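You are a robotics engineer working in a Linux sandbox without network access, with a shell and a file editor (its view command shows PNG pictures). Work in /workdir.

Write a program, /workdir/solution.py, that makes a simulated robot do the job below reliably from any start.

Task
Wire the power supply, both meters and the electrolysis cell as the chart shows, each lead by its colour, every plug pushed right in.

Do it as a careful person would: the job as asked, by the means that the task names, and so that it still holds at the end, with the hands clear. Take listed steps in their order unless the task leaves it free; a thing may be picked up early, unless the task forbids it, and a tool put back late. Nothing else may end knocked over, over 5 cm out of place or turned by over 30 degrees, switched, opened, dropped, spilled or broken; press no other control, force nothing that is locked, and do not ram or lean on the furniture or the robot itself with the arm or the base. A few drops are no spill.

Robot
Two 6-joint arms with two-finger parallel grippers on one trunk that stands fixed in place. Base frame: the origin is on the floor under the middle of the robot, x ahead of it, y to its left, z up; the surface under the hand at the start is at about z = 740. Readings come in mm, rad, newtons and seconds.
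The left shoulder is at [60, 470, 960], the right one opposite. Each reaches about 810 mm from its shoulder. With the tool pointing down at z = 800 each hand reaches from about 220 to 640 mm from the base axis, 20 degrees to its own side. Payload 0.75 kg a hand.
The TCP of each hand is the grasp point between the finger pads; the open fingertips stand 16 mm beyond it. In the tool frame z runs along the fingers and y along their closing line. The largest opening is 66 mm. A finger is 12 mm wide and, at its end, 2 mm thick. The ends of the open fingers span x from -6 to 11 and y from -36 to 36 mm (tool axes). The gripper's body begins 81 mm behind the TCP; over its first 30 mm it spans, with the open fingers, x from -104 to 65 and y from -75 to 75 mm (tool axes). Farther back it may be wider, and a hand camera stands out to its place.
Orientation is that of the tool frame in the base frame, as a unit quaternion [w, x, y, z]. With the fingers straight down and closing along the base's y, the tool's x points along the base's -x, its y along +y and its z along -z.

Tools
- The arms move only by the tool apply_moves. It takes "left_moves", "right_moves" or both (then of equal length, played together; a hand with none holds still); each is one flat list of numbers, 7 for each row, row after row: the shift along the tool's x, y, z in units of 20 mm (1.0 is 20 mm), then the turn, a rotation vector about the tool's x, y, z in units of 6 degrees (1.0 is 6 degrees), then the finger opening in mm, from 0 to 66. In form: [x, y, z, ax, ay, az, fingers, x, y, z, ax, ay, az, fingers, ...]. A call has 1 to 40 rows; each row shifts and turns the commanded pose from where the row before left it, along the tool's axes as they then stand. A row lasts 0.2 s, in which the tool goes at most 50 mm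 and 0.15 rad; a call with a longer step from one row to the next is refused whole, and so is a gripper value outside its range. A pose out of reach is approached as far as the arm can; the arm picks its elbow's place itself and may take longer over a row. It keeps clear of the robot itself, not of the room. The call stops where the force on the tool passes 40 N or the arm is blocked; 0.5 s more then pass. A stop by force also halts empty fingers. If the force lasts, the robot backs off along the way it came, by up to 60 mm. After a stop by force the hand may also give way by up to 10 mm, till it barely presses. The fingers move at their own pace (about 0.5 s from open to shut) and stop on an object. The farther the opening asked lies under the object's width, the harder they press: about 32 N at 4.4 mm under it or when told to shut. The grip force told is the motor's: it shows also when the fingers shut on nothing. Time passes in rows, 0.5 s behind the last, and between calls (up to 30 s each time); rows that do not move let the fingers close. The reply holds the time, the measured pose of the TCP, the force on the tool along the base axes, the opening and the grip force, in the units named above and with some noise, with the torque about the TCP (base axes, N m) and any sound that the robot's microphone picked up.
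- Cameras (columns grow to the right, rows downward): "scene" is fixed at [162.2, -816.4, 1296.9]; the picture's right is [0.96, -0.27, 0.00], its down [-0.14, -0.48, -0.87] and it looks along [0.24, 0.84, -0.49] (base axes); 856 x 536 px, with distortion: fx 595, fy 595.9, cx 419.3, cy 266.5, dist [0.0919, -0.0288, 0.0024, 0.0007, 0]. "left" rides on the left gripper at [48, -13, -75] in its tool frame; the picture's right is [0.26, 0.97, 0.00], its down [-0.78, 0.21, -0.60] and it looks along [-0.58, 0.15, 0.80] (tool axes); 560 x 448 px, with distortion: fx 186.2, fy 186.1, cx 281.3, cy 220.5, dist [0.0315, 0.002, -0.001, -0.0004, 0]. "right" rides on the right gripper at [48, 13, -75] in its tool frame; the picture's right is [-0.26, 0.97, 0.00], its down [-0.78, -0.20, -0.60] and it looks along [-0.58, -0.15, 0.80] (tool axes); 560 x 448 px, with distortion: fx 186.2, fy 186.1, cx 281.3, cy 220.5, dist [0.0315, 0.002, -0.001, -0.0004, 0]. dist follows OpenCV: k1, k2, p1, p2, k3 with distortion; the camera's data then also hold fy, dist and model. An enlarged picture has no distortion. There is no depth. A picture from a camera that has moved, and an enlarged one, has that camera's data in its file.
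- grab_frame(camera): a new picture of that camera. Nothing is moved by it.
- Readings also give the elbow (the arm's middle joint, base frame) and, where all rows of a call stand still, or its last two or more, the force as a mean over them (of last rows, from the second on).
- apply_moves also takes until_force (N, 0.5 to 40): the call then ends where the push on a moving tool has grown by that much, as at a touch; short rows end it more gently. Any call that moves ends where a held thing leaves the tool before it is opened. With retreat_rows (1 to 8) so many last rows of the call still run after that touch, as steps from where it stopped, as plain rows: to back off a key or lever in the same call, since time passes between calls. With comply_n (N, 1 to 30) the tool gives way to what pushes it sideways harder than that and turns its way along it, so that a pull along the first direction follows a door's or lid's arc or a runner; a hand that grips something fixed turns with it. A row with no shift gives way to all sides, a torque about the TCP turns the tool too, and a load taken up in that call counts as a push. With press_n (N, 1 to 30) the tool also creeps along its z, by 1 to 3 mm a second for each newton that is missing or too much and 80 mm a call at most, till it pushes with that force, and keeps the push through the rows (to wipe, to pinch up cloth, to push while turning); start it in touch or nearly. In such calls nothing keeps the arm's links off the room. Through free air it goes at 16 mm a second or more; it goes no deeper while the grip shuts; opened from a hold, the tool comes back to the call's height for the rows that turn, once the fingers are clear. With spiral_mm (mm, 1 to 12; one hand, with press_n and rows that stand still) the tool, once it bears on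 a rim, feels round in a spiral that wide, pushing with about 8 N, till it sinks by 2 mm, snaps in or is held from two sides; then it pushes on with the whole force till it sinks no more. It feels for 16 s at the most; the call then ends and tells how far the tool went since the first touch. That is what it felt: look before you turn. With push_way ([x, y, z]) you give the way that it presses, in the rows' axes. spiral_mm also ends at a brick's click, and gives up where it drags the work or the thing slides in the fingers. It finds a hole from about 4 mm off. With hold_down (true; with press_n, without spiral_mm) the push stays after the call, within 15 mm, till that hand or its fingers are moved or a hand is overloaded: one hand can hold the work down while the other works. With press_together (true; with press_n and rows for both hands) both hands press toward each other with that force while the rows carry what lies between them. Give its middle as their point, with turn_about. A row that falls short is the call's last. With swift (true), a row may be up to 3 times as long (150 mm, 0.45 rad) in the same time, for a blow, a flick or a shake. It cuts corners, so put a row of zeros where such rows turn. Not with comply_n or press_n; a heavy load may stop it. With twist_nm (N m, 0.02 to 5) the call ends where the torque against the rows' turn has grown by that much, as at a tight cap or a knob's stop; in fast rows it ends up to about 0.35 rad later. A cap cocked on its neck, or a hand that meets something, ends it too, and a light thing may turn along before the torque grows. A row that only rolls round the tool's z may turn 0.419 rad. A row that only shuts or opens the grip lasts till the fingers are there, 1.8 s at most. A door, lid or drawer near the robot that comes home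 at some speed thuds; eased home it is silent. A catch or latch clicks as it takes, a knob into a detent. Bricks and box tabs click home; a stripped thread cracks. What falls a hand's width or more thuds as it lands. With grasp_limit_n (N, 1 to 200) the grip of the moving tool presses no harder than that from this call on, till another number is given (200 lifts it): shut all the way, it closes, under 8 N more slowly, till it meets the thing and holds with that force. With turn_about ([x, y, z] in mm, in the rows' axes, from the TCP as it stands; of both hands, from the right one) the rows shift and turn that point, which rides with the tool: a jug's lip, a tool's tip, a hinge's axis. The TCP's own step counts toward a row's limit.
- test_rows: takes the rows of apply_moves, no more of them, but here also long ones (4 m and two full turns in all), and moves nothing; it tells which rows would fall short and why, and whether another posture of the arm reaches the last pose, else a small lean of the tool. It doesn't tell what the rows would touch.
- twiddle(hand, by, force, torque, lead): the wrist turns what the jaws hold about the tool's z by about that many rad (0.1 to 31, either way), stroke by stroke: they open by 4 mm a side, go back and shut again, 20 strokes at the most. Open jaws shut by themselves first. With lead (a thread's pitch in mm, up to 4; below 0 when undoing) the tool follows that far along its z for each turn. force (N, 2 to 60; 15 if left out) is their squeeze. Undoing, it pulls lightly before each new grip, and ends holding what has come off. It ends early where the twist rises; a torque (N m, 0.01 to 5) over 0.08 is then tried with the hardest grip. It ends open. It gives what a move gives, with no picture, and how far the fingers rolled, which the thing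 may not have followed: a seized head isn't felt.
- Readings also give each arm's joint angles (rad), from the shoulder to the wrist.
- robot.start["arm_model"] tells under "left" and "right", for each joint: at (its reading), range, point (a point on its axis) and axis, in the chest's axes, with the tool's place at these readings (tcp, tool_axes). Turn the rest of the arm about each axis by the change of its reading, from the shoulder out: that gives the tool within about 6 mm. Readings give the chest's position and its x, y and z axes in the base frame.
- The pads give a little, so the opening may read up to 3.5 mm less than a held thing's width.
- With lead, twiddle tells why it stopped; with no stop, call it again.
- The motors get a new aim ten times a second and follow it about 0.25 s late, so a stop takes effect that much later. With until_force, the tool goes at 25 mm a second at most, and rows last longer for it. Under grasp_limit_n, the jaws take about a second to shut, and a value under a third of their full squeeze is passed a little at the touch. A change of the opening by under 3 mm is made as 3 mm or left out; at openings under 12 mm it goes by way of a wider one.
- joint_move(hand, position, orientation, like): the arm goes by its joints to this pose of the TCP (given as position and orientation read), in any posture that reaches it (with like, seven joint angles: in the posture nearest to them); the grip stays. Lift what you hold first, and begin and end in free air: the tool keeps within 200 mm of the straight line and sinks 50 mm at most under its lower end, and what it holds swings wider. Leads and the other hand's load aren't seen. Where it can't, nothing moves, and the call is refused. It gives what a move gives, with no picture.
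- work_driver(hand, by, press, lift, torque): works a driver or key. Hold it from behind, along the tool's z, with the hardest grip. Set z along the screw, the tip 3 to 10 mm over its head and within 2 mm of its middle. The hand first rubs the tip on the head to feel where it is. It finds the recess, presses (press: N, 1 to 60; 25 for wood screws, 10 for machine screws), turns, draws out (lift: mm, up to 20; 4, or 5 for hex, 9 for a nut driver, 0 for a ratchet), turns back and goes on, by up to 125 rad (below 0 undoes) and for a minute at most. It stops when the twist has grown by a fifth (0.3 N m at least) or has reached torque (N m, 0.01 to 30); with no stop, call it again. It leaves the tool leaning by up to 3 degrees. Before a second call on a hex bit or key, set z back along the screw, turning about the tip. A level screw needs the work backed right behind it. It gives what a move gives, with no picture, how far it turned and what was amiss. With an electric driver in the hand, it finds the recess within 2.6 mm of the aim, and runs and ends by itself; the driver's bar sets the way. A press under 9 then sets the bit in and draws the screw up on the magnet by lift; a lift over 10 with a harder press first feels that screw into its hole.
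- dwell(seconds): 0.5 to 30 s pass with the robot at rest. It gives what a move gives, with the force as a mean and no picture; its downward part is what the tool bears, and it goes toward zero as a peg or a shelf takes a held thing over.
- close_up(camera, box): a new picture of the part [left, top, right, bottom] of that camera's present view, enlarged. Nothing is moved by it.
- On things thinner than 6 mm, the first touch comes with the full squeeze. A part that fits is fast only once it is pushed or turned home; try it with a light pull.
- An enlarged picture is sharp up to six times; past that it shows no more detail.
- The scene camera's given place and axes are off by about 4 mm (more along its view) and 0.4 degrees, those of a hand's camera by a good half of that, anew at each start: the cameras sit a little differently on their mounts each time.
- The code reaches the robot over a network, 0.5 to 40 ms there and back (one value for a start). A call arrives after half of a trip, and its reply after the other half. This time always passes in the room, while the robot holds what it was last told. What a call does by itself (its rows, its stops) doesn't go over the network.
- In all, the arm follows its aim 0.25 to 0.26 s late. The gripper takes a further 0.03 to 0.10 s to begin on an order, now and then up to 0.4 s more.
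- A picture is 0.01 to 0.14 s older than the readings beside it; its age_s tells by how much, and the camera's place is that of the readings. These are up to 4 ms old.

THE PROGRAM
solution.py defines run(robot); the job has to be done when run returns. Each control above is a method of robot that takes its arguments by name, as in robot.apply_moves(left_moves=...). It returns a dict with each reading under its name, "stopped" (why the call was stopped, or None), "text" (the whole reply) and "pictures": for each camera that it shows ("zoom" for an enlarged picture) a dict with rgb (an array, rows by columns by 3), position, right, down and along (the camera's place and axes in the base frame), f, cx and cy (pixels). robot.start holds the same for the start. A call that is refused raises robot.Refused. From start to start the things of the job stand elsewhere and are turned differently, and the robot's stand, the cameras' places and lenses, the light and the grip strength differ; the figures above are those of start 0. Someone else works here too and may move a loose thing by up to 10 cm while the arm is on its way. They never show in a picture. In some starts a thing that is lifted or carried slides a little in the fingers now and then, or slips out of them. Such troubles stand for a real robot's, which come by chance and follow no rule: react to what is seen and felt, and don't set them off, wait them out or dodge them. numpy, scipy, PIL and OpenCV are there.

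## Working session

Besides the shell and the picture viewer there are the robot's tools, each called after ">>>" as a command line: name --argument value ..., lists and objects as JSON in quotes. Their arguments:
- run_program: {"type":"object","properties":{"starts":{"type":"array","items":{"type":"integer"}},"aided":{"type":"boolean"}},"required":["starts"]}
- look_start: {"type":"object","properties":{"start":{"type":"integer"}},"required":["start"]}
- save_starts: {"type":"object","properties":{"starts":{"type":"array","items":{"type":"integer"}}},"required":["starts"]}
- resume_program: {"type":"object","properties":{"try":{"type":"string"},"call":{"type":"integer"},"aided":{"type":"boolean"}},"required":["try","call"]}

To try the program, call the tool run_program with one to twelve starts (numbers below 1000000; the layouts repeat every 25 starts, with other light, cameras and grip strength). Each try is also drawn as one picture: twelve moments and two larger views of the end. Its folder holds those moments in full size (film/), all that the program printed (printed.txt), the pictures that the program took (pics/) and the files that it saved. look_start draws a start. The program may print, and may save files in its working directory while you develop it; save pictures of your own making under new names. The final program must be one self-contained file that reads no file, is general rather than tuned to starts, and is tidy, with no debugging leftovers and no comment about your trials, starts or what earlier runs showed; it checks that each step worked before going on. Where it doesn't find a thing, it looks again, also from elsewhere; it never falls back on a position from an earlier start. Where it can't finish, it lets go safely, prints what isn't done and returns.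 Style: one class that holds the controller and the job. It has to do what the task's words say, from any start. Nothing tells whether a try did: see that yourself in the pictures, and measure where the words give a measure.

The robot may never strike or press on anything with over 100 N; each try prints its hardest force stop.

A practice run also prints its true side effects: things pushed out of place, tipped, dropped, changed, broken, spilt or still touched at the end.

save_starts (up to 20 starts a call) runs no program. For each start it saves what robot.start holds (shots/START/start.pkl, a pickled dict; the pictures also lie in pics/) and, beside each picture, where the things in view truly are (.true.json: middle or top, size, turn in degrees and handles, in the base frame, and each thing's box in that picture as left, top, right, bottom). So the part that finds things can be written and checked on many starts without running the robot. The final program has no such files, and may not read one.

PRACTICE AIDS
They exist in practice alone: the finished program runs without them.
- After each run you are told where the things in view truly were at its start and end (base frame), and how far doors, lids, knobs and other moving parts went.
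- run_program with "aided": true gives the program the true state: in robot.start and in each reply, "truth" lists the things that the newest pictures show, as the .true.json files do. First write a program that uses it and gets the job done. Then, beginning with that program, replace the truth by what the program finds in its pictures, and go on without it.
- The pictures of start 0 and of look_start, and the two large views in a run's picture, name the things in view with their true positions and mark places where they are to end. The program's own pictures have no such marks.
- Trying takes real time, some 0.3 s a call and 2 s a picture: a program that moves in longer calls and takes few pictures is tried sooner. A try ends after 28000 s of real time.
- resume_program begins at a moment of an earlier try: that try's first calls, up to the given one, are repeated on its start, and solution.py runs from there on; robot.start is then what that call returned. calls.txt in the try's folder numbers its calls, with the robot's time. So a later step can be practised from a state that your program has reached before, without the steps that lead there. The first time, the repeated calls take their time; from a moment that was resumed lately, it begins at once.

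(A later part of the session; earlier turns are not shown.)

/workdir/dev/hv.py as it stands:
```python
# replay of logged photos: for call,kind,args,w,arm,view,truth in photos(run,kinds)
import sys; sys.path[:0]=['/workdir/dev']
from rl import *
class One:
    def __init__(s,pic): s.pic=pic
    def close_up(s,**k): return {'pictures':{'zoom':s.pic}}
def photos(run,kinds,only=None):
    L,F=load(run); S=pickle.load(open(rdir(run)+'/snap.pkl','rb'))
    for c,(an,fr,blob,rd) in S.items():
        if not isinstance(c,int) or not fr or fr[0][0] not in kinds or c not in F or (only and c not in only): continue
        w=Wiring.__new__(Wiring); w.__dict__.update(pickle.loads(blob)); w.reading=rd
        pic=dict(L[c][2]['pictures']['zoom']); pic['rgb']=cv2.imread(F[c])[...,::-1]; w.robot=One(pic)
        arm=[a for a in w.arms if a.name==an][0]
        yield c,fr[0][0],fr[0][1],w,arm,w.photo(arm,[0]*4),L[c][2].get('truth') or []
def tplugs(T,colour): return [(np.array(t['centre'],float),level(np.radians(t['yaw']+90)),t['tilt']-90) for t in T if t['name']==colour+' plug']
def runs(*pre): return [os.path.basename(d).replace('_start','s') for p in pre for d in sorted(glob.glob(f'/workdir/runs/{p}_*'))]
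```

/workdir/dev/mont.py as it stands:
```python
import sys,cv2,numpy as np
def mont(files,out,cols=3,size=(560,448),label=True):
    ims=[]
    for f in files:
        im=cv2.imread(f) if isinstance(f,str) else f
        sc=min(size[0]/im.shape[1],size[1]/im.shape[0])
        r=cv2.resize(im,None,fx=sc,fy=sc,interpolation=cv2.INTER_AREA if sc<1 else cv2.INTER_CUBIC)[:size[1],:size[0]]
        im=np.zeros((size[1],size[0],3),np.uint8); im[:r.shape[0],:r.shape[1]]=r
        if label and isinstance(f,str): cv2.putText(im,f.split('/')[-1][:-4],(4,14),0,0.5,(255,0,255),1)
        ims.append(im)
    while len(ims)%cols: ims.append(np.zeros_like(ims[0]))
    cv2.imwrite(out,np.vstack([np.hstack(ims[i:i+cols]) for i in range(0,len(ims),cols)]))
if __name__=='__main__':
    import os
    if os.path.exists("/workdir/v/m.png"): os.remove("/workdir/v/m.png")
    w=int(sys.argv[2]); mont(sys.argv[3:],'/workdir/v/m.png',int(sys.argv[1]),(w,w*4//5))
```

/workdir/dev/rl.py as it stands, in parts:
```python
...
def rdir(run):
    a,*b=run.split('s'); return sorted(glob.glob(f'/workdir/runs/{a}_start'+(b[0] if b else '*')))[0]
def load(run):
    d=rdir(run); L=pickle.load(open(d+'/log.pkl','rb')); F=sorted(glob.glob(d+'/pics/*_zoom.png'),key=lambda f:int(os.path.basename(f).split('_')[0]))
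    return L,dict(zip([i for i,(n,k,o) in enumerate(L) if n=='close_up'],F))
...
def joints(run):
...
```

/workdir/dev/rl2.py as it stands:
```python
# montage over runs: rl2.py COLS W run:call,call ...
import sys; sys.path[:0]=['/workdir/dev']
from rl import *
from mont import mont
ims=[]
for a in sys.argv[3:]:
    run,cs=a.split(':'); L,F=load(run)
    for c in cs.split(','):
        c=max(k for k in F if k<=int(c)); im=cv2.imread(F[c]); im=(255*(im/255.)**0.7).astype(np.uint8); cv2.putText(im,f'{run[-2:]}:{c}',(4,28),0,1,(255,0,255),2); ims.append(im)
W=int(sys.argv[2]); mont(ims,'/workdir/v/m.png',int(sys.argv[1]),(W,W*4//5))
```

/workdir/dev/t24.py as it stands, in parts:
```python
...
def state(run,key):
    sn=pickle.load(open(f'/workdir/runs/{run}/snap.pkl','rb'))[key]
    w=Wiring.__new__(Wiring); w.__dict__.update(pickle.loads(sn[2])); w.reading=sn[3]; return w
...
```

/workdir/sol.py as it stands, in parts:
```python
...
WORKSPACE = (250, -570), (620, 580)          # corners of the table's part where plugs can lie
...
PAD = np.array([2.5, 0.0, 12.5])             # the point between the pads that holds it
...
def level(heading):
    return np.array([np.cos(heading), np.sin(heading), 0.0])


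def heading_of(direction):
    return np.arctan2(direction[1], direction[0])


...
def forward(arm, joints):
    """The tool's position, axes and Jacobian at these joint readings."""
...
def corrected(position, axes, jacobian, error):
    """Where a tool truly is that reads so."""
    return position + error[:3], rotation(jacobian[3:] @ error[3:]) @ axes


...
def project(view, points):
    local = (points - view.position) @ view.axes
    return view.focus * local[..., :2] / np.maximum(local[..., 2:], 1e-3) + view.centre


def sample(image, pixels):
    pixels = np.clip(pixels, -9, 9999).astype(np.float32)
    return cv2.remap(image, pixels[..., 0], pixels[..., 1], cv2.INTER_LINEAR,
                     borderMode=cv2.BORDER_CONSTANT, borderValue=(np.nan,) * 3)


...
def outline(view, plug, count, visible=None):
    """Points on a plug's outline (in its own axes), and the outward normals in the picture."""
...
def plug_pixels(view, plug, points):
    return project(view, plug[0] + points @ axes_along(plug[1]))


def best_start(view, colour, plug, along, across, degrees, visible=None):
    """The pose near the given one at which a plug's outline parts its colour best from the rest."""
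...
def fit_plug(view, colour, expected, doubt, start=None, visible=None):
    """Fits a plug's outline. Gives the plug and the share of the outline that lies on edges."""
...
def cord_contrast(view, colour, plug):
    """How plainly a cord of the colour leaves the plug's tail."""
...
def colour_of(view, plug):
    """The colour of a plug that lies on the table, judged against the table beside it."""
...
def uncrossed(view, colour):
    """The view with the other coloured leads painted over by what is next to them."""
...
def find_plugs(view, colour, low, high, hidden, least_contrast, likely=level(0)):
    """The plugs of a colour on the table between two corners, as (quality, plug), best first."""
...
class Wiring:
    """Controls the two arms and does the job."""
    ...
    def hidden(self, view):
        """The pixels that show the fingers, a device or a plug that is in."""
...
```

```bash
cd /workdir/dev && cat > t29.py <<'E'
from rl import *
run,a,b=sys.argv[1],int(sys.argv[2]),int(sys.argv[3])
J=joints(run); L,_=load(run); S=pickle.load(open(rdir(run)+'/snap.pkl','rb'))
k=max(c for c in S if isinstance(c,int) and c<=a); w=Wiring.__new__(Wiring); w.__dict__.update(pickle.loads(S[k][2]))
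for i in range(a,b+1):
    if i in J:
        r=J[i]; n=r.arm.name; arm=[x for x in w.arms if x.name==n][0]; p,R=corrected(*forward(r.arm,r.q),w.state[arm.slot])
        print(i,len(r.path),'pad',p+R@PAD,'cmd-meas',r.path[-1][0]-np.array(r.o[n+'_position']),'F',r.o[n+'_ft_force'],'w',r.o[n+'_gripper_width'],(r.o['stopped'] or '')[:30])
print('err',w.state[arm.slot][:3],'pad',arm.pad)
E
python3 t29.py 024s16 180 189; python3 t29.py 024s16 988 998; python3 t29.py 024s10 1170 1176; cd ..; python3 dev/rl2.py 4 320 024s16:179,987,974 024s10:1169
```

```text
180 9 pad [ 403.5 -285.2  761.8] cmd-meas [ 0.1 -0.1 -2.1] F [-2.5, -1.2, 2.3] w 3.6 
181 3 pad [ 403.9 -284.   762. ] cmd-meas [-0.3 -1.2 -2.3] F [-1.3, -0.1, 1.6] w 17.7 
182 1 pad [ 404.5 -286.   759.8] cmd-meas [-4.7 -2.5 -4.8] F [0.0, 0.8, 1.5] w 17.7 
183 1 pad [ 403.3 -286.4  756.6] cmd-meas [-5.9 -1.2 -4.6] F [-0.4, -0.5, 2.4] w 17.7 
184 1 pad [ 402.2 -285.5  753.4] cmd-meas [-5.9 -2.2 -4.4] F [0.9, 0.9, 1.0] w 17.7 
185 1 pad [ 401.4 -285.8  750.8] cmd-meas [-4.7 -3.7 -4.8] F [-0.2, 0.0, 1.4] w 17.7 
186 1 pad [ 400.9 -285.7  747.2] cmd-meas [-4.  -4.2 -4.2] F [0.9, 0.2, 1.1] w 17.7 
187 1 pad [ 399.6 -286.8  743.9] cmd-meas [ 0.6 -1.7 -2.3] F [-3.8, -2.4, 5.0] w 17.7 
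188 1 pad [ 399.8 -286.4  743.7] cmd-meas [ 1.9 -1.8 -5.1] F [-14.5, -7.0, 18.4] w 18.6 
189 1 pad [ 399.7 -286.4  743.7] cmd-meas [ 3.5 -1.9 -8.1] F [-6.5, -3.0, 11.3] w 18.6 stopped in row 1 (right hand):
err [ 1.5 -0.2 -2.1] pad [ 1.7  0.9 10.2]
988 9 pad [394.1 259.4 765.2] cmd-meas [-0.7 -1.4 -7.4] F [-2.7, 2.9, 3.2] w 3.4 
989 3 pad [394.8 259.4 765. ] cmd-meas [-1.4 -1.4 -7.2] F [-2.5, 2.0, 2.2] w 21.5 
990 1 pad [394.2 258.6 763.8] cmd-meas [-4.5 -0.1 -9.9] F [1.0, -0.6, 2.2] w 21.5 
991 1 pad [392.5 259.3 761.1] cmd-meas [ -4.2   0.3 -10.2] F [0.8, -0.2, 2.3] w 21.5 
992 1 pad [392.1 259.7 757.4] cmd-meas [-4.2  0.7 -9.5] F [0.0, -0.5, 2.5] w 21.5 
993 1 pad [391.7 260.3 754. ] cmd-meas [-4.   0.8 -9. ] F [0.9, -1.1, 1.8] w 21.5 
994 1 pad [391.4 260.5 751.6] cmd-meas [-3.7  0.7 -9.6] F [1.5, -0.7, 2.9] w 21.5 
995 1 pad [390.4 261.5 747.6] cmd-meas [-1.1 -1.4 -7.8] F [-1.3, 1.4, 2.5] w 21.5 
996 1 pad [389.9 262.1 744. ] cmd-meas [ 0.3 -2.7 -7.2] F [-2.7, 0.5, 3.8] w 21.5 
997 1 pad [390.3 261.4 743.7] cmd-meas [ 1.3 -3.  -9.9] F [-14.2, 8.1, 21.6] w 23.2 
998 1 pad [390.  261.5 743.7] cmd-meas [  3.5  -2.5 -12.9] F [-4.8, 1.1, 7.1] w 22.4 stopped in row 1 (left hand): 
err [-2.7 13.6 -2.5] pad [ 2.1 -2.  11.8]
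1170 10 pad [496.6 -67.  771.2] cmd-meas [ 5.  -1.1 -9.1] F [-16.2, -14.8, 18.0] w 3.4 
1171 3 pad [491.2 -61.  770.1] cmd-meas [10.4 -7.  -8. ] F [-16.8, -12.5, 15.4] w 18.0 
1172 1 pad [491.3 -60.8 769.8] cmd-meas [ 11.9  -8.6 -10.7] F [-18.9, -13.8, 20.1] w 17.9 
1173 1 pad [491.8 -60.2 768.8] cmd-meas [ 12.8 -10.3 -12.7] F [-21.5, -15.7, 22.5] w 17.9 
1174 1 pad [492.3 -58.9 766.6] cmd-meas [ 13.6 -12.8 -13.5] F [-23.2, -16.0, 24.7] w 17.6 
1175 1 pad [492.6 -57.7 766.1] cmd-meas [ 14.6 -15.3 -16. ] F [-24.0, -16.0, 25.0] w 17.5 
1176 1 pad [491.9 -56.2 767.2] cmd-meas [ 16.4 -18.2 -20.1] F [-6.0, -5.2, 8.1] w 18.2 stopped in row 1 (right hand):
err [ 0.1 -4.8 -2. ] pad [ 2.3 -1.9 12.2]
```

View /workdir/v/m.png

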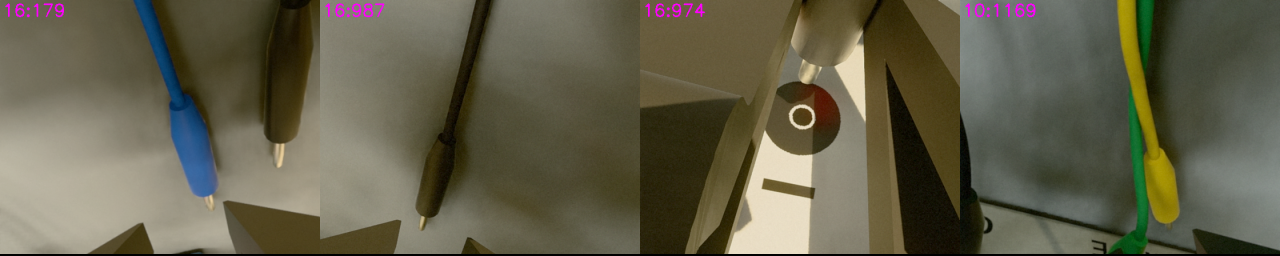

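```bash
cd /workdir && echo 109; grep -E "take|sight_held|sight_loose|TROUBLE" runs/024_start109/log.txt | awk -F'[][ ]' '$2>=115 && $2<=235' | cut -c1-165 | head -8; echo 129;  grep -E "take|sight_held|sight_loose|TROUBLE" runs/024_start129/log.txt | grep -B3 -A1 -E "sight_held.*7[56][0-9]\.0\] h" | cut -c1-165 | head -14; echo 16; grep -E "take|sight_held|sight_loose|TROUBLE" runs/024_start16/log.txt | awk -F'[][ ]' '$2>=1215 && $2<=1416' | cut -c1-165 | tail -22; echo 7; grep -E "search|relay|sight_loose|TROUBLE" runs/024_start7/log.txt | cut -c1-200 | head -40
```

```text
109
[122 183s] sight_loose green [440.  -26.6 746. ] h2.9 p0.1 true [445.0, -40.0, 746.0] h6 p0 
[138 201s] sight_held [410.4 -28.2 769.5] h3.6 p-3.1 true [415.0, -44.0, 769.0] h3 p0 change [-0.8  0.7 -0.2] [-0.3  2.7 -0.7] pad [ 2.6 -1.5 12.7]
[138 201s] take right green (25, 0, 0, 0) width 10.4 grip 29.0
[143 208s] sight_held [480.8 -74.3 776.5] h2.1 p0.3 true [484.0, -89.0, 774.0] h2 p3 change [-0.  -0.4 -0.1] [ 0.1 -0.4  0.2] pad [ 2.3 -1.2 12.3]
[160 221s] sight_held [480.9 -74.2 776. ] h2.5 p-0.3 true [484.0, -89.0, 774.0] h3 p2 change [-0.2  0.4 -0.2] [-0.1 -0.1 -0.2] pad [ 2.3 -1.2 12.3]
[177 234s] sight_held [481.4 -74.9 777.8] h2.9 p8.3 true [484.0, -89.0, 773.0] h3 p2 change [-1.7 -0.5 -1.5] [-0.2 -8.6 -0.1] pad [ 2.3 -1.2 12.3]
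[179 237s] sight_held [481.  -73.5 778.9] h2.6 p5.5 true [481.0, -85.0, 773.0] h2 p-6 change [-0.3  0.4 -2.8] [-0.1 -5.6 -0.2] pad [ 2.3 -1.2 12.3]
[181 239s] sight_held [479.6 -73.5 777.1] h2.7 p-0.3 true [479.0, -84.0, 770.0] h2 p-12 change [ 0.3  0.2 -1.5] [-0.   0.1 -0.2] pad [ 2.3 -1.2 12.3]
129
[415 454s] sight_held [486.1 -54.8 778. ] h-5.8 p0.9 true [488.0, -67.0, 773.0] h-8 p-2 change [ 0.4  0.5 -2.4] [-0.3 -1.4 -0.5] pad [ 4.   3.5 15.2]
[417 456s] sight_held [488.  -55.5 777.3] h-6.0 p2.4 true [490.0, -67.0, 771.0] h-9 p-4 change [-0.5  0.3 -1. ] [-0.3 -2.9 -0.5] pad [ 4.   3.5 15.2]
[430 466s] sight_held [486.6 -55.6 779.7] h-6.5 p1.0 true [490.0, -68.0, 771.0] h-10 p-7 change [ 0.3  0.5 -3. ] [-0.1 -1.5 -0. ] pad [ 4.   3.5 15.2]
[432 469s] sight_held [488.2 -57.5 778.8] h-6.3 p7.5 true [491.0, -69.0, 768.0] h-10 p-8 change [-1.1 -0.3 -1.7] [-0.3 -8.   0.1] pad [ 4.   3.5 15.2]
[434 472s] sight_held [486.6 -55.5 777.8] h-6.3 p-0.1 true [489.0, -66.0, 766.0] h-11 p-16 change [ 0.5  0.1 -1.2] [-0.  -0.2  0. ] pad [ 4.   3.5 15.2]
[449 484s] sight_held [486.5 -55.6 777. ] h-6.2 p-0.3 true [488.0, -68.0, 763.0] h-12 p-17 change [ 0.3  0.4 -0.9] [-0.  -0.3  0. ] pad [ 4.   3.5 15.2]
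[462] TROUBLE the green plug didn't find its socket
--
[840 906s] sight_held [483.7 290.4 777.5] h1.0 p0.7 true [493.0, 282.0, 773.0] h0 p7 change [ 0.6 -0.6 -2.5] [ 0.1 -0.9 -0. ] pad [ 2.5  0.  12.5]
[842 908s] sight_held [485.2 290.9 775.7] h1.2 p-0.4 true [494.0, 283.0, 771.0] h1 p6 change [0. 0. 0.] [0. 0. 0.] pad [ 2.5  0.  12.5]
[859 921s] sight_held [482.7 290.8 779.7] h2.5 p1.9 true [495.0, 282.0, 774.0] h1 p13 change [ 1.5  0.3 -4.5] [-0.3 -2.3 -1.2] pad [ 2.5  0.  12.5]
[861 924s] sight_held [483.6 290.2 775.8] h1.6 p-0.5 true [496.0, 282.0, 768.0] h0 p11 change [ 0.4 -0.  -0.6] [-0.1  0.1 -0.3] pad [ 2.5  0.  12.5]
[878 936s] sight_held [485.5 290.  777.3] h1.5 p4.7 true [498.0, 281.0, 771.0] h-1 p17 change [-1.   0.1 -1.3] [ 0.1 -4.9 -0.4] pad [ 2.5  0.  12.5]
[880 939s] sight_held [485.5 291.1 776.2] h1.2 p-0.7 true [497.0, 284.0, 768.0] h-1 p12 change [-0.   0.2 -0.4] [-0.   0.3 -0.1] pad [ 2.5  0.  12.5]
16
[1231 1573s] sight_held [ 374.  -248.1  774.1] h-13.5 p-1.1 true [378.0, -252.0, 773.0] h-15 p4 change [ 2.5 -0.4 -0.9] [0.2 1.  0.5] pad [1.5 0.9 9.6]
[1231 1573s] take right black (25, 0, 0, 7) width 10.8 grip 24.5
[1243 1599s] sight_loose black [ 334.2 -195.2  746.1] h-2.4 p0.1 true [346.0, -199.0, 746.0] h3 p0 
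[1258] TROUBLE the plug slipped out of the fingers
[1266 1632s] sight_loose black [ 348.8 -194.3  746. ] h-14.5 p-0.0 true [352.0, -199.0, 746.0] h-13 p0 
[1280 1648s] sight_held [ 316.2 -186.2  773. ] h-15.6 p-0.8 true [321.0, -191.0, 772.0] h-15 p0 change [ 2.  -0.4  0.2] [0.1 0.8 0.2] pad [1.5 0.9 9.6]
[1280 1648s] take right black (25, 0, 0, 7) width 11.0 grip 14.1
[1310 1709s] sight_loose black [ 362.9 -138.5  746.1] h-6.6 p0.0 true [363.0, -148.0, 746.0] h-2 p0 OVERLAIN
[1312 1713s] sight_loose black [ 356.5 -137.4  746.1] h-5.0 p0.1 true [363.0, -148.0, 746.0] h-2 p0 OVERLAIN
[1327 1730s] sight_held [ 332.  -133.5  775.1] h-4.8 p-0.9 true [337.0, -144.0, 772.0] h-9 p8 change [-1.   2.2 -1.3] [-0.8  0.7 -1.7] pad [1.5 0.9 9.6]
[1327 1730s] take right black (25, 0, 0, 0) width 10.4 grip 24.1
[1339 1751s] sight_loose black [ 354.9 -122.6  746. ] h2.9 p0.1 true [364.0, -133.0, 746.0] h7 p0 OVERLAIN
[1354 1767s] sight_held [ 326.3 -122.6  781.8] h1.0 p2.5 true [339.0, -134.0, 776.0] h2 p8 change [ 4.3  3.4 -6.3] [-0.2 -2.4 -0.4] pad [1.5 1.  9.4]
[1354 1767s] take right black (25, 0, 0, 0) width 10.6 grip 23.5
[1359 1775s] sight_held [ 439.6 -182.3  774.1] h0.9 p-3.2 true [448.0, -193.0, 767.0] h4 p5 change [-2.9 -2.5  1.7] [-0.   2.7 -0.1] pad [1.5 1.1 9.1]
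[1361 1777s] sight_held [ 437.4 -181.3  774.3] h1.5 p-1.5 true [447.0, -193.0, 768.0] h1 p8 change [ 0.8  0.3 -0. ] [-0.3  1.  -0.7] pad [1.5 1.1 9.1]
[1379 1791s] sight_held [ 436.1 -181.6  779. ] h2.1 p6.9 true [449.0, -194.0, 771.0] h-12 p15 change [ 1.7  0.2 -3.8] [-0.5 -7.2 -0.6] pad [1.5 1.1 9.1]
[1381 1793s] sight_held [ 436.2 -181.2  777.4] h1.1 p-0.9 true [449.0, -192.0, 766.0] h-6 p8 change [ 2.  -0.3 -1.9] [-0.   0.3 -0.1] pad [1.5 1.1 9.1]
[1396 1804s] sight_held [ 438.3 -181.4  777.2] h0.3 p-0.3 true [452.0, -194.0, 766.0] h-12 p13 change [ 0.3  0.4 -1.5] [ 0.4 -0.2  1.1] pad [1.5 1.1 9.1]
[1411 1816s] sight_held [ 439.5 -181.   779.4] h0.8 p2.8 true [454.0, -194.0, 767.0] h-19 p22 change [ 0.3  0.3 -2.9] [ 0.1 -3.2  0.4] pad [1.5 1.1 9.1]
[1413 1818s] sight_held [ 440.5 -181.7  776.1] h1.0 p-1.6 true [454.0, -194.0, 763.0] h-16 p19 change [ 0.4  0.  -0.3] [0.  1.2 0.1] pad [1.5 1.1 9.1]
[1416] TROUBLE the right arm was stopped
7
[48 86s] search black calls 22 [ 382.2 -238.   746. ] h-10.7 p0.0 true [383.0, -248.0, 746.0] h-10 p0 | [ 386.8 -251.3  746. ] h-10.0 p-0.0 true [383.0, -248.0, 746.0] h-10 p0
[50 92s] search green calls 2 [ 438.  -105.2  745.9] h18.5 p-0.1 true [429.0, -113.0, 746.0] h16 p0 | [ 467.9 -210.1  745.9] h14.0 p-0.1 true [460.0, -219.0, 746.0] h16 p0
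[52 96s] search blue calls 2 [ 471.9 -342.1  745.9] h18.0 p-0.2 true [463.0, -349.0, 746.0] h18 p0 | [ 504.1 -435.4  745.9] h17.2 p-0.1 true [494.0, -444.0, 746.0] h18 p0
[54 100s] search yellow calls 2 [455.4 -46.5 745.9] h11.7 p-0.2 true [449.0, -55.0, 746.0] h11 p0 | [435.4  50.  745.9] h12.8 p-0.2 true [429.0, 43.0, 746.0] h11 p0
[57 108s] search red calls 3 [431.8 301.7 746. ] h21.4 p0.1 true [430.0, 292.0, 746.0] h20 p0 | [468.2 206.2 745.9] h20.9 p-0.1 true [465.0, 199.0, 746.0] h20 p0
[61 116s] sight_loose yellow [434.6  53.  745.7] h12.3 p-0.4 true [429.0, 43.0, 746.0] h11 p0 
[169] TROUBLE the yellow plug didn't find its socket
[197 271s] search black calls 23 [ 382.2 -235.7  746. ] h-12.1 p0.1 true [383.0, -248.0, 746.0] h-10 p0 | [ 386.1 -248.9  746. ] h-2.9 p0.0 true [383.0, -248.0, 746.0] h-10 p0
[201 279s] sight_loose black [ 385.7 -237.1  745.9] h-12.6 p-0.0 true [383.0, -248.0, 746.0] h-10 p0 OVERLAIN
[201 279s] plan_relay ('cell', 2) right (25, 0, 0, 0) from [ 385.7 -237.1  745.9] h-12.6 p-0.0 to [ 383.7 -181.6  746. ] h0.0 p0.0
[203 284s] sight_loose black [ 374.9 -236.5  745.9] h-13.1 p-0.0 true [383.0, -248.0, 746.0] h-10 p0 OVERLAIN
[243 352s] search black calls 20 [ 403.3 -181.5  746. ] h5.2 p0.0 true [396.0, -190.0, 746.0] h8 p0 | [ 361.1 -186.7  746. ] h12.2 p0.0 true [396.0, -190.0, 746.0] h8 p0
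[243 352s] plan_relay ('supply', 0) right (25, 0, 0, 0) from [ 403.3 -181.5  746. ] h5.2 p0.0 to [411.7 -39.2 746. ] h0.0 p0.0
[247 380s] sight_loose black [ 391.  -181.8  746. ] h2.4 p0.0 true [396.0, -190.0, 746.0] h8 p0 OVERLAIN
[304 487s] search black calls 37 [417.2 -40.5 746. ] h23.8 p-0.0 true [418.0, -43.0, 747.0] h28 p-6 | [345.8 -69.3 746. ] h29.2 p0.0 true [418.0, -43.0, 747.0] h28 p-6
[307 495s] search green calls 3 [442.6 -87.8 745.9] h-0.2 p-0.2 true [432.0, -96.0, 746.0] h179 p0 | [ 442.2 -128.6  745.9] h-75.0 p0.1 true [431.0, -136.0, 747.0] h109 p-8
[311] TROUBLE the black plug isn't where it was
[350 590s] search black calls 39 [418.3 -34.5 746. ] h30.9 p0.1 true [418.0, -43.0, 747.0] h28 p-6 | [433.  300.3 746. ] h24.0 p0.0 true [452.0, 131.0, 746.0] h-9 p0
[354] TROUBLE the black plug isn't where it was
[388 678s] search black calls 34 [415.6 -38.8 746. ] h22.6 p-0.0 true [418.0, -43.0, 747.0] h28 p-6 | [417.7 147.3 746. ] h-7.8 p-0.0 true [452.0, 131.0, 746.0] h-9 p0
[392] TROUBLE the black plug isn't where it was
[437 789s] search black calls 45 [423.8 -31.2 746. ] h33.8 p0.0 true [418.0, -43.0, 747.0] h28 p-6 | [353.8 158.4 746. ] h-14.5 p0.0 true [452.0, 131.0, 746.0] h-9 p0
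[442] TROUBLE the black plug isn't where it was
[487 904s] search black calls 45 [418.3 -35.1 746. ] h31.0 p-0.0 true [418.0, -43.0, 747.0] h28 p-6 | [463.3 209.7 746. ] h27.9 p-0.0 true [452.0, 131.0, 746.0] h-9 p0
[492] TROUBLE the black plug isn't where it was
[495 921s] search blue calls 3 [ 504.1 -441.5  745.9] h17.2 p-0.3 true [494.0, -444.0, 746.0] h18 p0 | [ 472.1 -346.6  745.9] h17.5 p-0.3 true [463.0, -349.0, 746.0] h18 p0
[539 1024s] search black calls 44 [422.5 -32.1 746. ] h34.9 p-0.0 true [418.0, -43.0, 747.0] h28 p-6 | [321.7 -82.3 746. ] h-157.4 p0.0 true [418.0, -43.0, 747.0] h28 p-6
[542 1031s] search yellow calls 3 [435.4  46.8 745.9] h13.1 p-0.3 true [430.0, 38.0, 746.0] h12 p0 | [463.7 -53.2 745.9] h16.0 p-0.3 true [457.0, -62.0, 746.0] h15 p0
[547 1042s] sight_loose blue [ 463.  -340.8  746. ] h16.8 p-0.0 true [463.0, -349.0, 746.0] h18 p0 
[662] TROUBLE the blue plug didn't find its socket
[669 1162s] search yellow calls 2 [439.8  49.7 745.9] h12.3 p-0.2 true [430.0, 38.0, 746.0] h12 p0 | [465.9 -50.8 745.9] h15.2 p-0.3 true [457.0, -62.0, 746.0] h15 p0
[673 1169s] sight_loose yellow [461.3 -51.8 745.6] h14.7 p-0.5 true [457.0, -62.0, 746.0] h15 p0 
[787] TROUBLE the yellow plug didn't find its socket
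[794 1284s] search blue calls 2 [ 479.2 -416.8  745.9] h16.3 p-0.4 true [477.0, -422.0, 746.0] h17 p0 | [ 469.2 -350.6  745.9] h8.3 p-0.4 true [466.0, -355.0, 746.0] h8 p0
[794 1284s] plan_relay ('cell', 3) right (25, -25, 0, 7) from [ 469.2 -350.6  745.9] h8.3 p-0.4 to [ 450.1 -257.4  746. ] h0.0 p0.0
[796 1294s] sight_loose blue [ 472.7 -348.5  745.7] h6.7 p-0.4 true [466.0, -355.0, 746.0] h8 p0 
[817 1323s] search blue calls 2 [ 452.1 -259.2  745.8] h15.3 p-0.5 true [448.0, -264.0, 746.0] h16 p0 | [ 475.8 -415.3  745.9] h-14.0 p-0.3 true [474.0, -422.0, 746.0] h-13 p0
[819 1328s] search yellow calls 2 [432.7  49.2 745.9] h32.9 p-0.2 true [432.0, 43.0, 746.0] h32 p0 | [460.  -52.7 745.9] h24.8 p-0.1 true [460.0, -60.0, 746.0] h24 p-2
[823 1336s] sight_loose blue [ 449.  -255.9  746. ] h14.1 p0.0 true [448.0, -264.0, 746.0] h16 p0 
[873 1393s] search blue calls 2 [ 471.  -408.   745.9] h-41.9 p-0.2 true [467.0, -416.0, 746.0] h-43 p0
```

```bash
cd /workdir && grep -E "^[0-9]+" runs/024_start7/calls.txt | sed -n '27,34p' | cut -c1-80; python3 dev/rl2.py 3 430 024s7:28,30,32,201,247,311 024s16:1243,1310,1339
```

```text
27 39.6 s apply_moves
28 42.4 s apply_moves
29 42.5 s close_up
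30 46.1 s apply_moves
31 49.3 s apply_moves
32 49.4 s close_up
33 53.6 s apply_moves
34 56.6 s apply_moves
```

View /workdir/v/m.png

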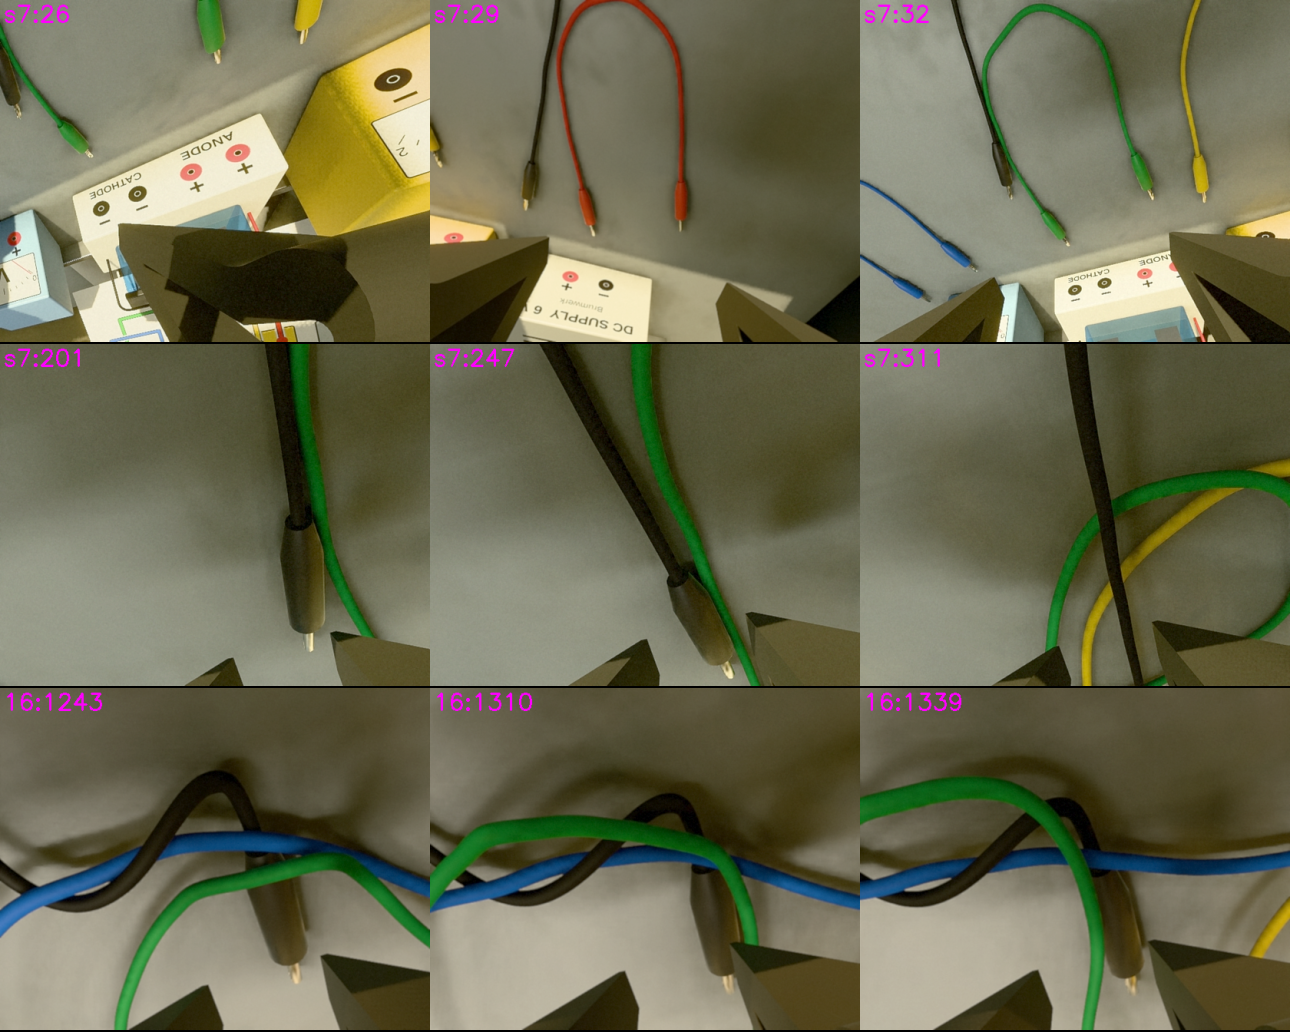

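```bash
cd /workdir/dev && cat > t30.py <<'E'
# cache of finder cases: python3 t30.py -> cases.pkl  (view, colour, low, high, hidden, least, likely, truths)
from hv import *
import random
random.seed(1); C=[]
for run in runs('020','021','024'):
    A=[]
    for c,k,a,w,arm,view,T in photos(run,['overview','sight_loose']):
        colour=a['colour']; tp=[t for t in tplugs(T,colour) if t[0][2]<756]
        off=[]
        if k=='overview':
            low,high=np.clip([[a['x']-130,a['y']-170],[a['x']+130,a['y']+170]],*WORKSPACE); least=.38; likely=level(0)
        else: p=a['plug']; low,high,least,likely=p[0]-50,p[0]+50,.45,p[1]
        hid=w.hidden(view); keep=[]
        for t in tp:
            px=project(view,t[0]+np.outer([-27,0,20],t[1])).astype(int)
            inside=np.all((t[0][:2]>low[:2]+12)&(t[0][:2]<high[:2]-12)) and np.all((px>3)&(px<np.array(view.size)-3)) and not hid[px[:,1],px[:,0]].any()
            keep.append((t,inside))
        key=(k,colour,tuple(tuple(t[0]) for t in tp),tuple(np.round(view.position/40)))
        if key in [x['key'] for x in A]: continue
        v=Record(**vars(view)); v.rgb=v.rgb.astype(np.float16); v.log=None; v.mount=Record(axes=view.mount.axes)
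        A.append(dict(key=key,run=run,c=c,k=k,colour=colour,view=v,low=low,high=high,hid=np.packbits(hid),least=least,likely=likely,T=keep))
    B=[x for x in A if x['colour']=='black']; O=[x for x in A if x['colour']!='black']
    B=[x for x in B if any(i for _,i in x['T'])][:14]+random.sample(B,min(2,len(B)))
    C+=B+random.sample(O,min(7,len(O)))
pickle.dump(C,open('cases.pkl','wb')); print(len(C),sum(x['colour']=='black' for x in C))
E
python3 t30.py; ls -la cases.pkl; cat > t31.py <<'E'
# finder benchmark on cases.pkl: python3 t31.py black|other|all [v]
from hv import *
from multiprocessing import Pool
cv2.setNumThreads(1)
C=pickle.load(open('/workdir/dev/cases.pkl','rb'))
def prep(x):
    v=Record(**vars(x['view'])); v.rgb=v.rgb.astype(np.float32); v.log=np.log(v.rgb+10)
    return v,np.unpackbits(x['hid'])[:v.size[0]*v.size[1]].reshape(v.size[::-1])>0
def job(i):
    x=C[i]; v,hid=prep(x); F=find_plugs(v,x['colour'],x['low'],x['high'],hid,x['least'],x['likely']); hits=[]; used=set()
    for t,inside in x['T']:
        m=[(q,p,j) for j,(q,p) in enumerate(F) if np.linalg.norm((p[0]-t[0])[:2])<24 and p[1]@t[1]>.9]
        if m: used.add(m[0][2])
        if inside: hits.append((m[0][0],np.degrees(heading_of(m[0][1][1])-heading_of(t[1])),(m[0][1][0]-t[0])@t[1]) if m else (0,np.nan,np.nan))
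    return hits,[q for j,(q,p) in enumerate(F) if j not in used]
if __name__=='__main__':
    I=[i for i,x in enumerate(C) if sys.argv[1] in('all','black' if x['colour']=='black' else 'other')]
    R=Pool(2).map(job,I)
    for k in('overview','sight_loose'):
        H=np.array([h for i,r in zip(I,R) if C[i]['k']==k for h in r[0]]); F=np.array([f for i,r in zip(I,R) if C[i]['k']==k for f in r[1]])
        print(k,len(H),'missed',(H[:,0]==0).sum(),'q<.15',(H[:,0]<.15).sum(),'q<.3',(H[:,0]<.3).sum(),'median q %.2f'%np.median(H[:,0]),'|head|>5:',(np.abs(H[:,1])>5).sum(),'false',len(F),'>.1',(F>.1).sum(),'>.2',(F>.2).sum(),'>.3',(F>.3).sum())
    if len(sys.argv)>2: print(' '.join(f"{i}={C[i]['run']}:{C[i]['c']}({min([h[0] for h in r[0]] or [9]):.2f}/{max(r[1] or [0]):.2f})" for i,r in zip(I,R) if any(h[0]<.12 for h in r[0]) or any(f>.2 for f in r[1])))
E
time python3 t31.py black v
```

```text
312 179
-rw-r--r-- 1 agent agent 429201033 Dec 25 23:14 cases.pkl
overview 154 missed 5 q<.15 8 q<.3 21 median q 0.53 |head|>5: 7 false 208 >.1 86 >.2 2 >.3 0
sight_loose 20 missed 0 q<.15 0 q<.3 3 median q 0.54 |head|>5: 0 false 5 >.1 0 >.2 0 >.3 0
174=024s10:340(0.28/0.21) 240=024s129:925(0.00/0.08) 257=024s16:705(0.11/0.00) 289=024s7:29(0.00/0.16) 291=024s7:35(0.00/0.15) 293=024s7:40(0.17/0.25) 294=024s7:45(0.00/0.16) 300=024s7:227(0.11/0.12) 302=024s7:234(0.00/0.16) 304=024s7:227(0.11/0.12)
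real	1m57.150s
user	3m43.439s
sys	0m2.460s
```

```bash
cd /workdir/dev && cat > t32.py <<'E'
# stage scores at the true plug for cases
from t31 import *
ims=[]
for i in map(int,sys.argv[1:]):
    x=C[i]; v0,hid=prep(x); v=uncrossed(v0,x['colour']); col=x['colour']
    for t,inside in x['T']:
        if not inside: continue
        c,s=best_start(v,col,t[:2],np.arange(-15,16,1.5),np.arange(-15,16,1),np.arange(-10,11,5))
        p,share=fit_plug(v,col,s,np.array([5,5,.3,.3,.01]))
        body,table=(np.nanmedian(sample(v0.rgb,plug_pixels(v,p,np.array([list(product(np.arange(-14.,9,2),a,[0]))])))[0],0) for a in((-3,0,3),(-18,-14,14,18)))
        print(i,'contrast %.2f share %.2f'%(c,share),colour_of(v,p),'cord %.2f'%cord_contrast(v,col,p),'body',body,'table',table,'off',(p[0]-t[0])[:2])
        px=project(v,p[0]).astype(int); R=int(45*v.focus[0]/np.linalg.norm(p[0]-v.position))
        for u in (v0,v):
            im=np.ascontiguousarray(u.rgb[...,::-1].astype(np.uint8))
            if u is v:
                for q in plug_pixels(v,p,outline(v,p,40)[0]): cv2.circle(im,tuple(q.astype(int)),1,(255,0,255),-1)
            ims.append(cv2.resize(cv2.getRectSubPix(im,(2*R,2*R),tuple(map(float,px))),(200,200)))
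while len(ims)%6: ims.append(ims[0]*0)
cv2.imwrite('/workdir/v/m.png',np.vstack([np.hstack(ims[i:i+6]) for i in range(0,len(ims),6)]))
E
python3 t32.py 240 257 289 291 293 294 300 302
```

```text
240 contrast 0.38 share 0.69 black cord 0.94 body [36.3 30.1 13.5] table [89.  81.7 61.9] off [-8.4 13.8]
257 contrast 0.48 share 0.52 black cord 0.11 body [31.6 23.2  7.8] table [96.7 91.5 71.3] off [-11.9   4.8]
289 contrast 0.32 share 0.42 None cord 0.82 body [35.  28.3  4.6] table [87.7 81.7 56.9] off [ 3.3 10.4]
291 contrast 0.35 share 0.52 black cord 0.90 body [40.  33.7  9.3] table [88.7 83.6 57.6] off [ 3.9 10.7]
293 contrast 0.43 share 0.37 black cord 0.98 body [30.1 26.5  6.7] table [94.5 96.3 77.9] off [4.1 7.8]
294 contrast 0.35 share 0.66 None cord 0.96 body [41.5 33.   9.1] table [81.4 75.5 47.5] off [0.3 5. ]
300 contrast 0.49 share 0.47 black cord 0.68 body [27.3 23.   6.2] table [93.3 94.9 76.3] off [4.3 3.9]
302 contrast 0.35 share 0.54 None cord 0.88 body [40.8 33.   8.9] table [80.5 74.9 47.2] off [2.8 2.6]
```

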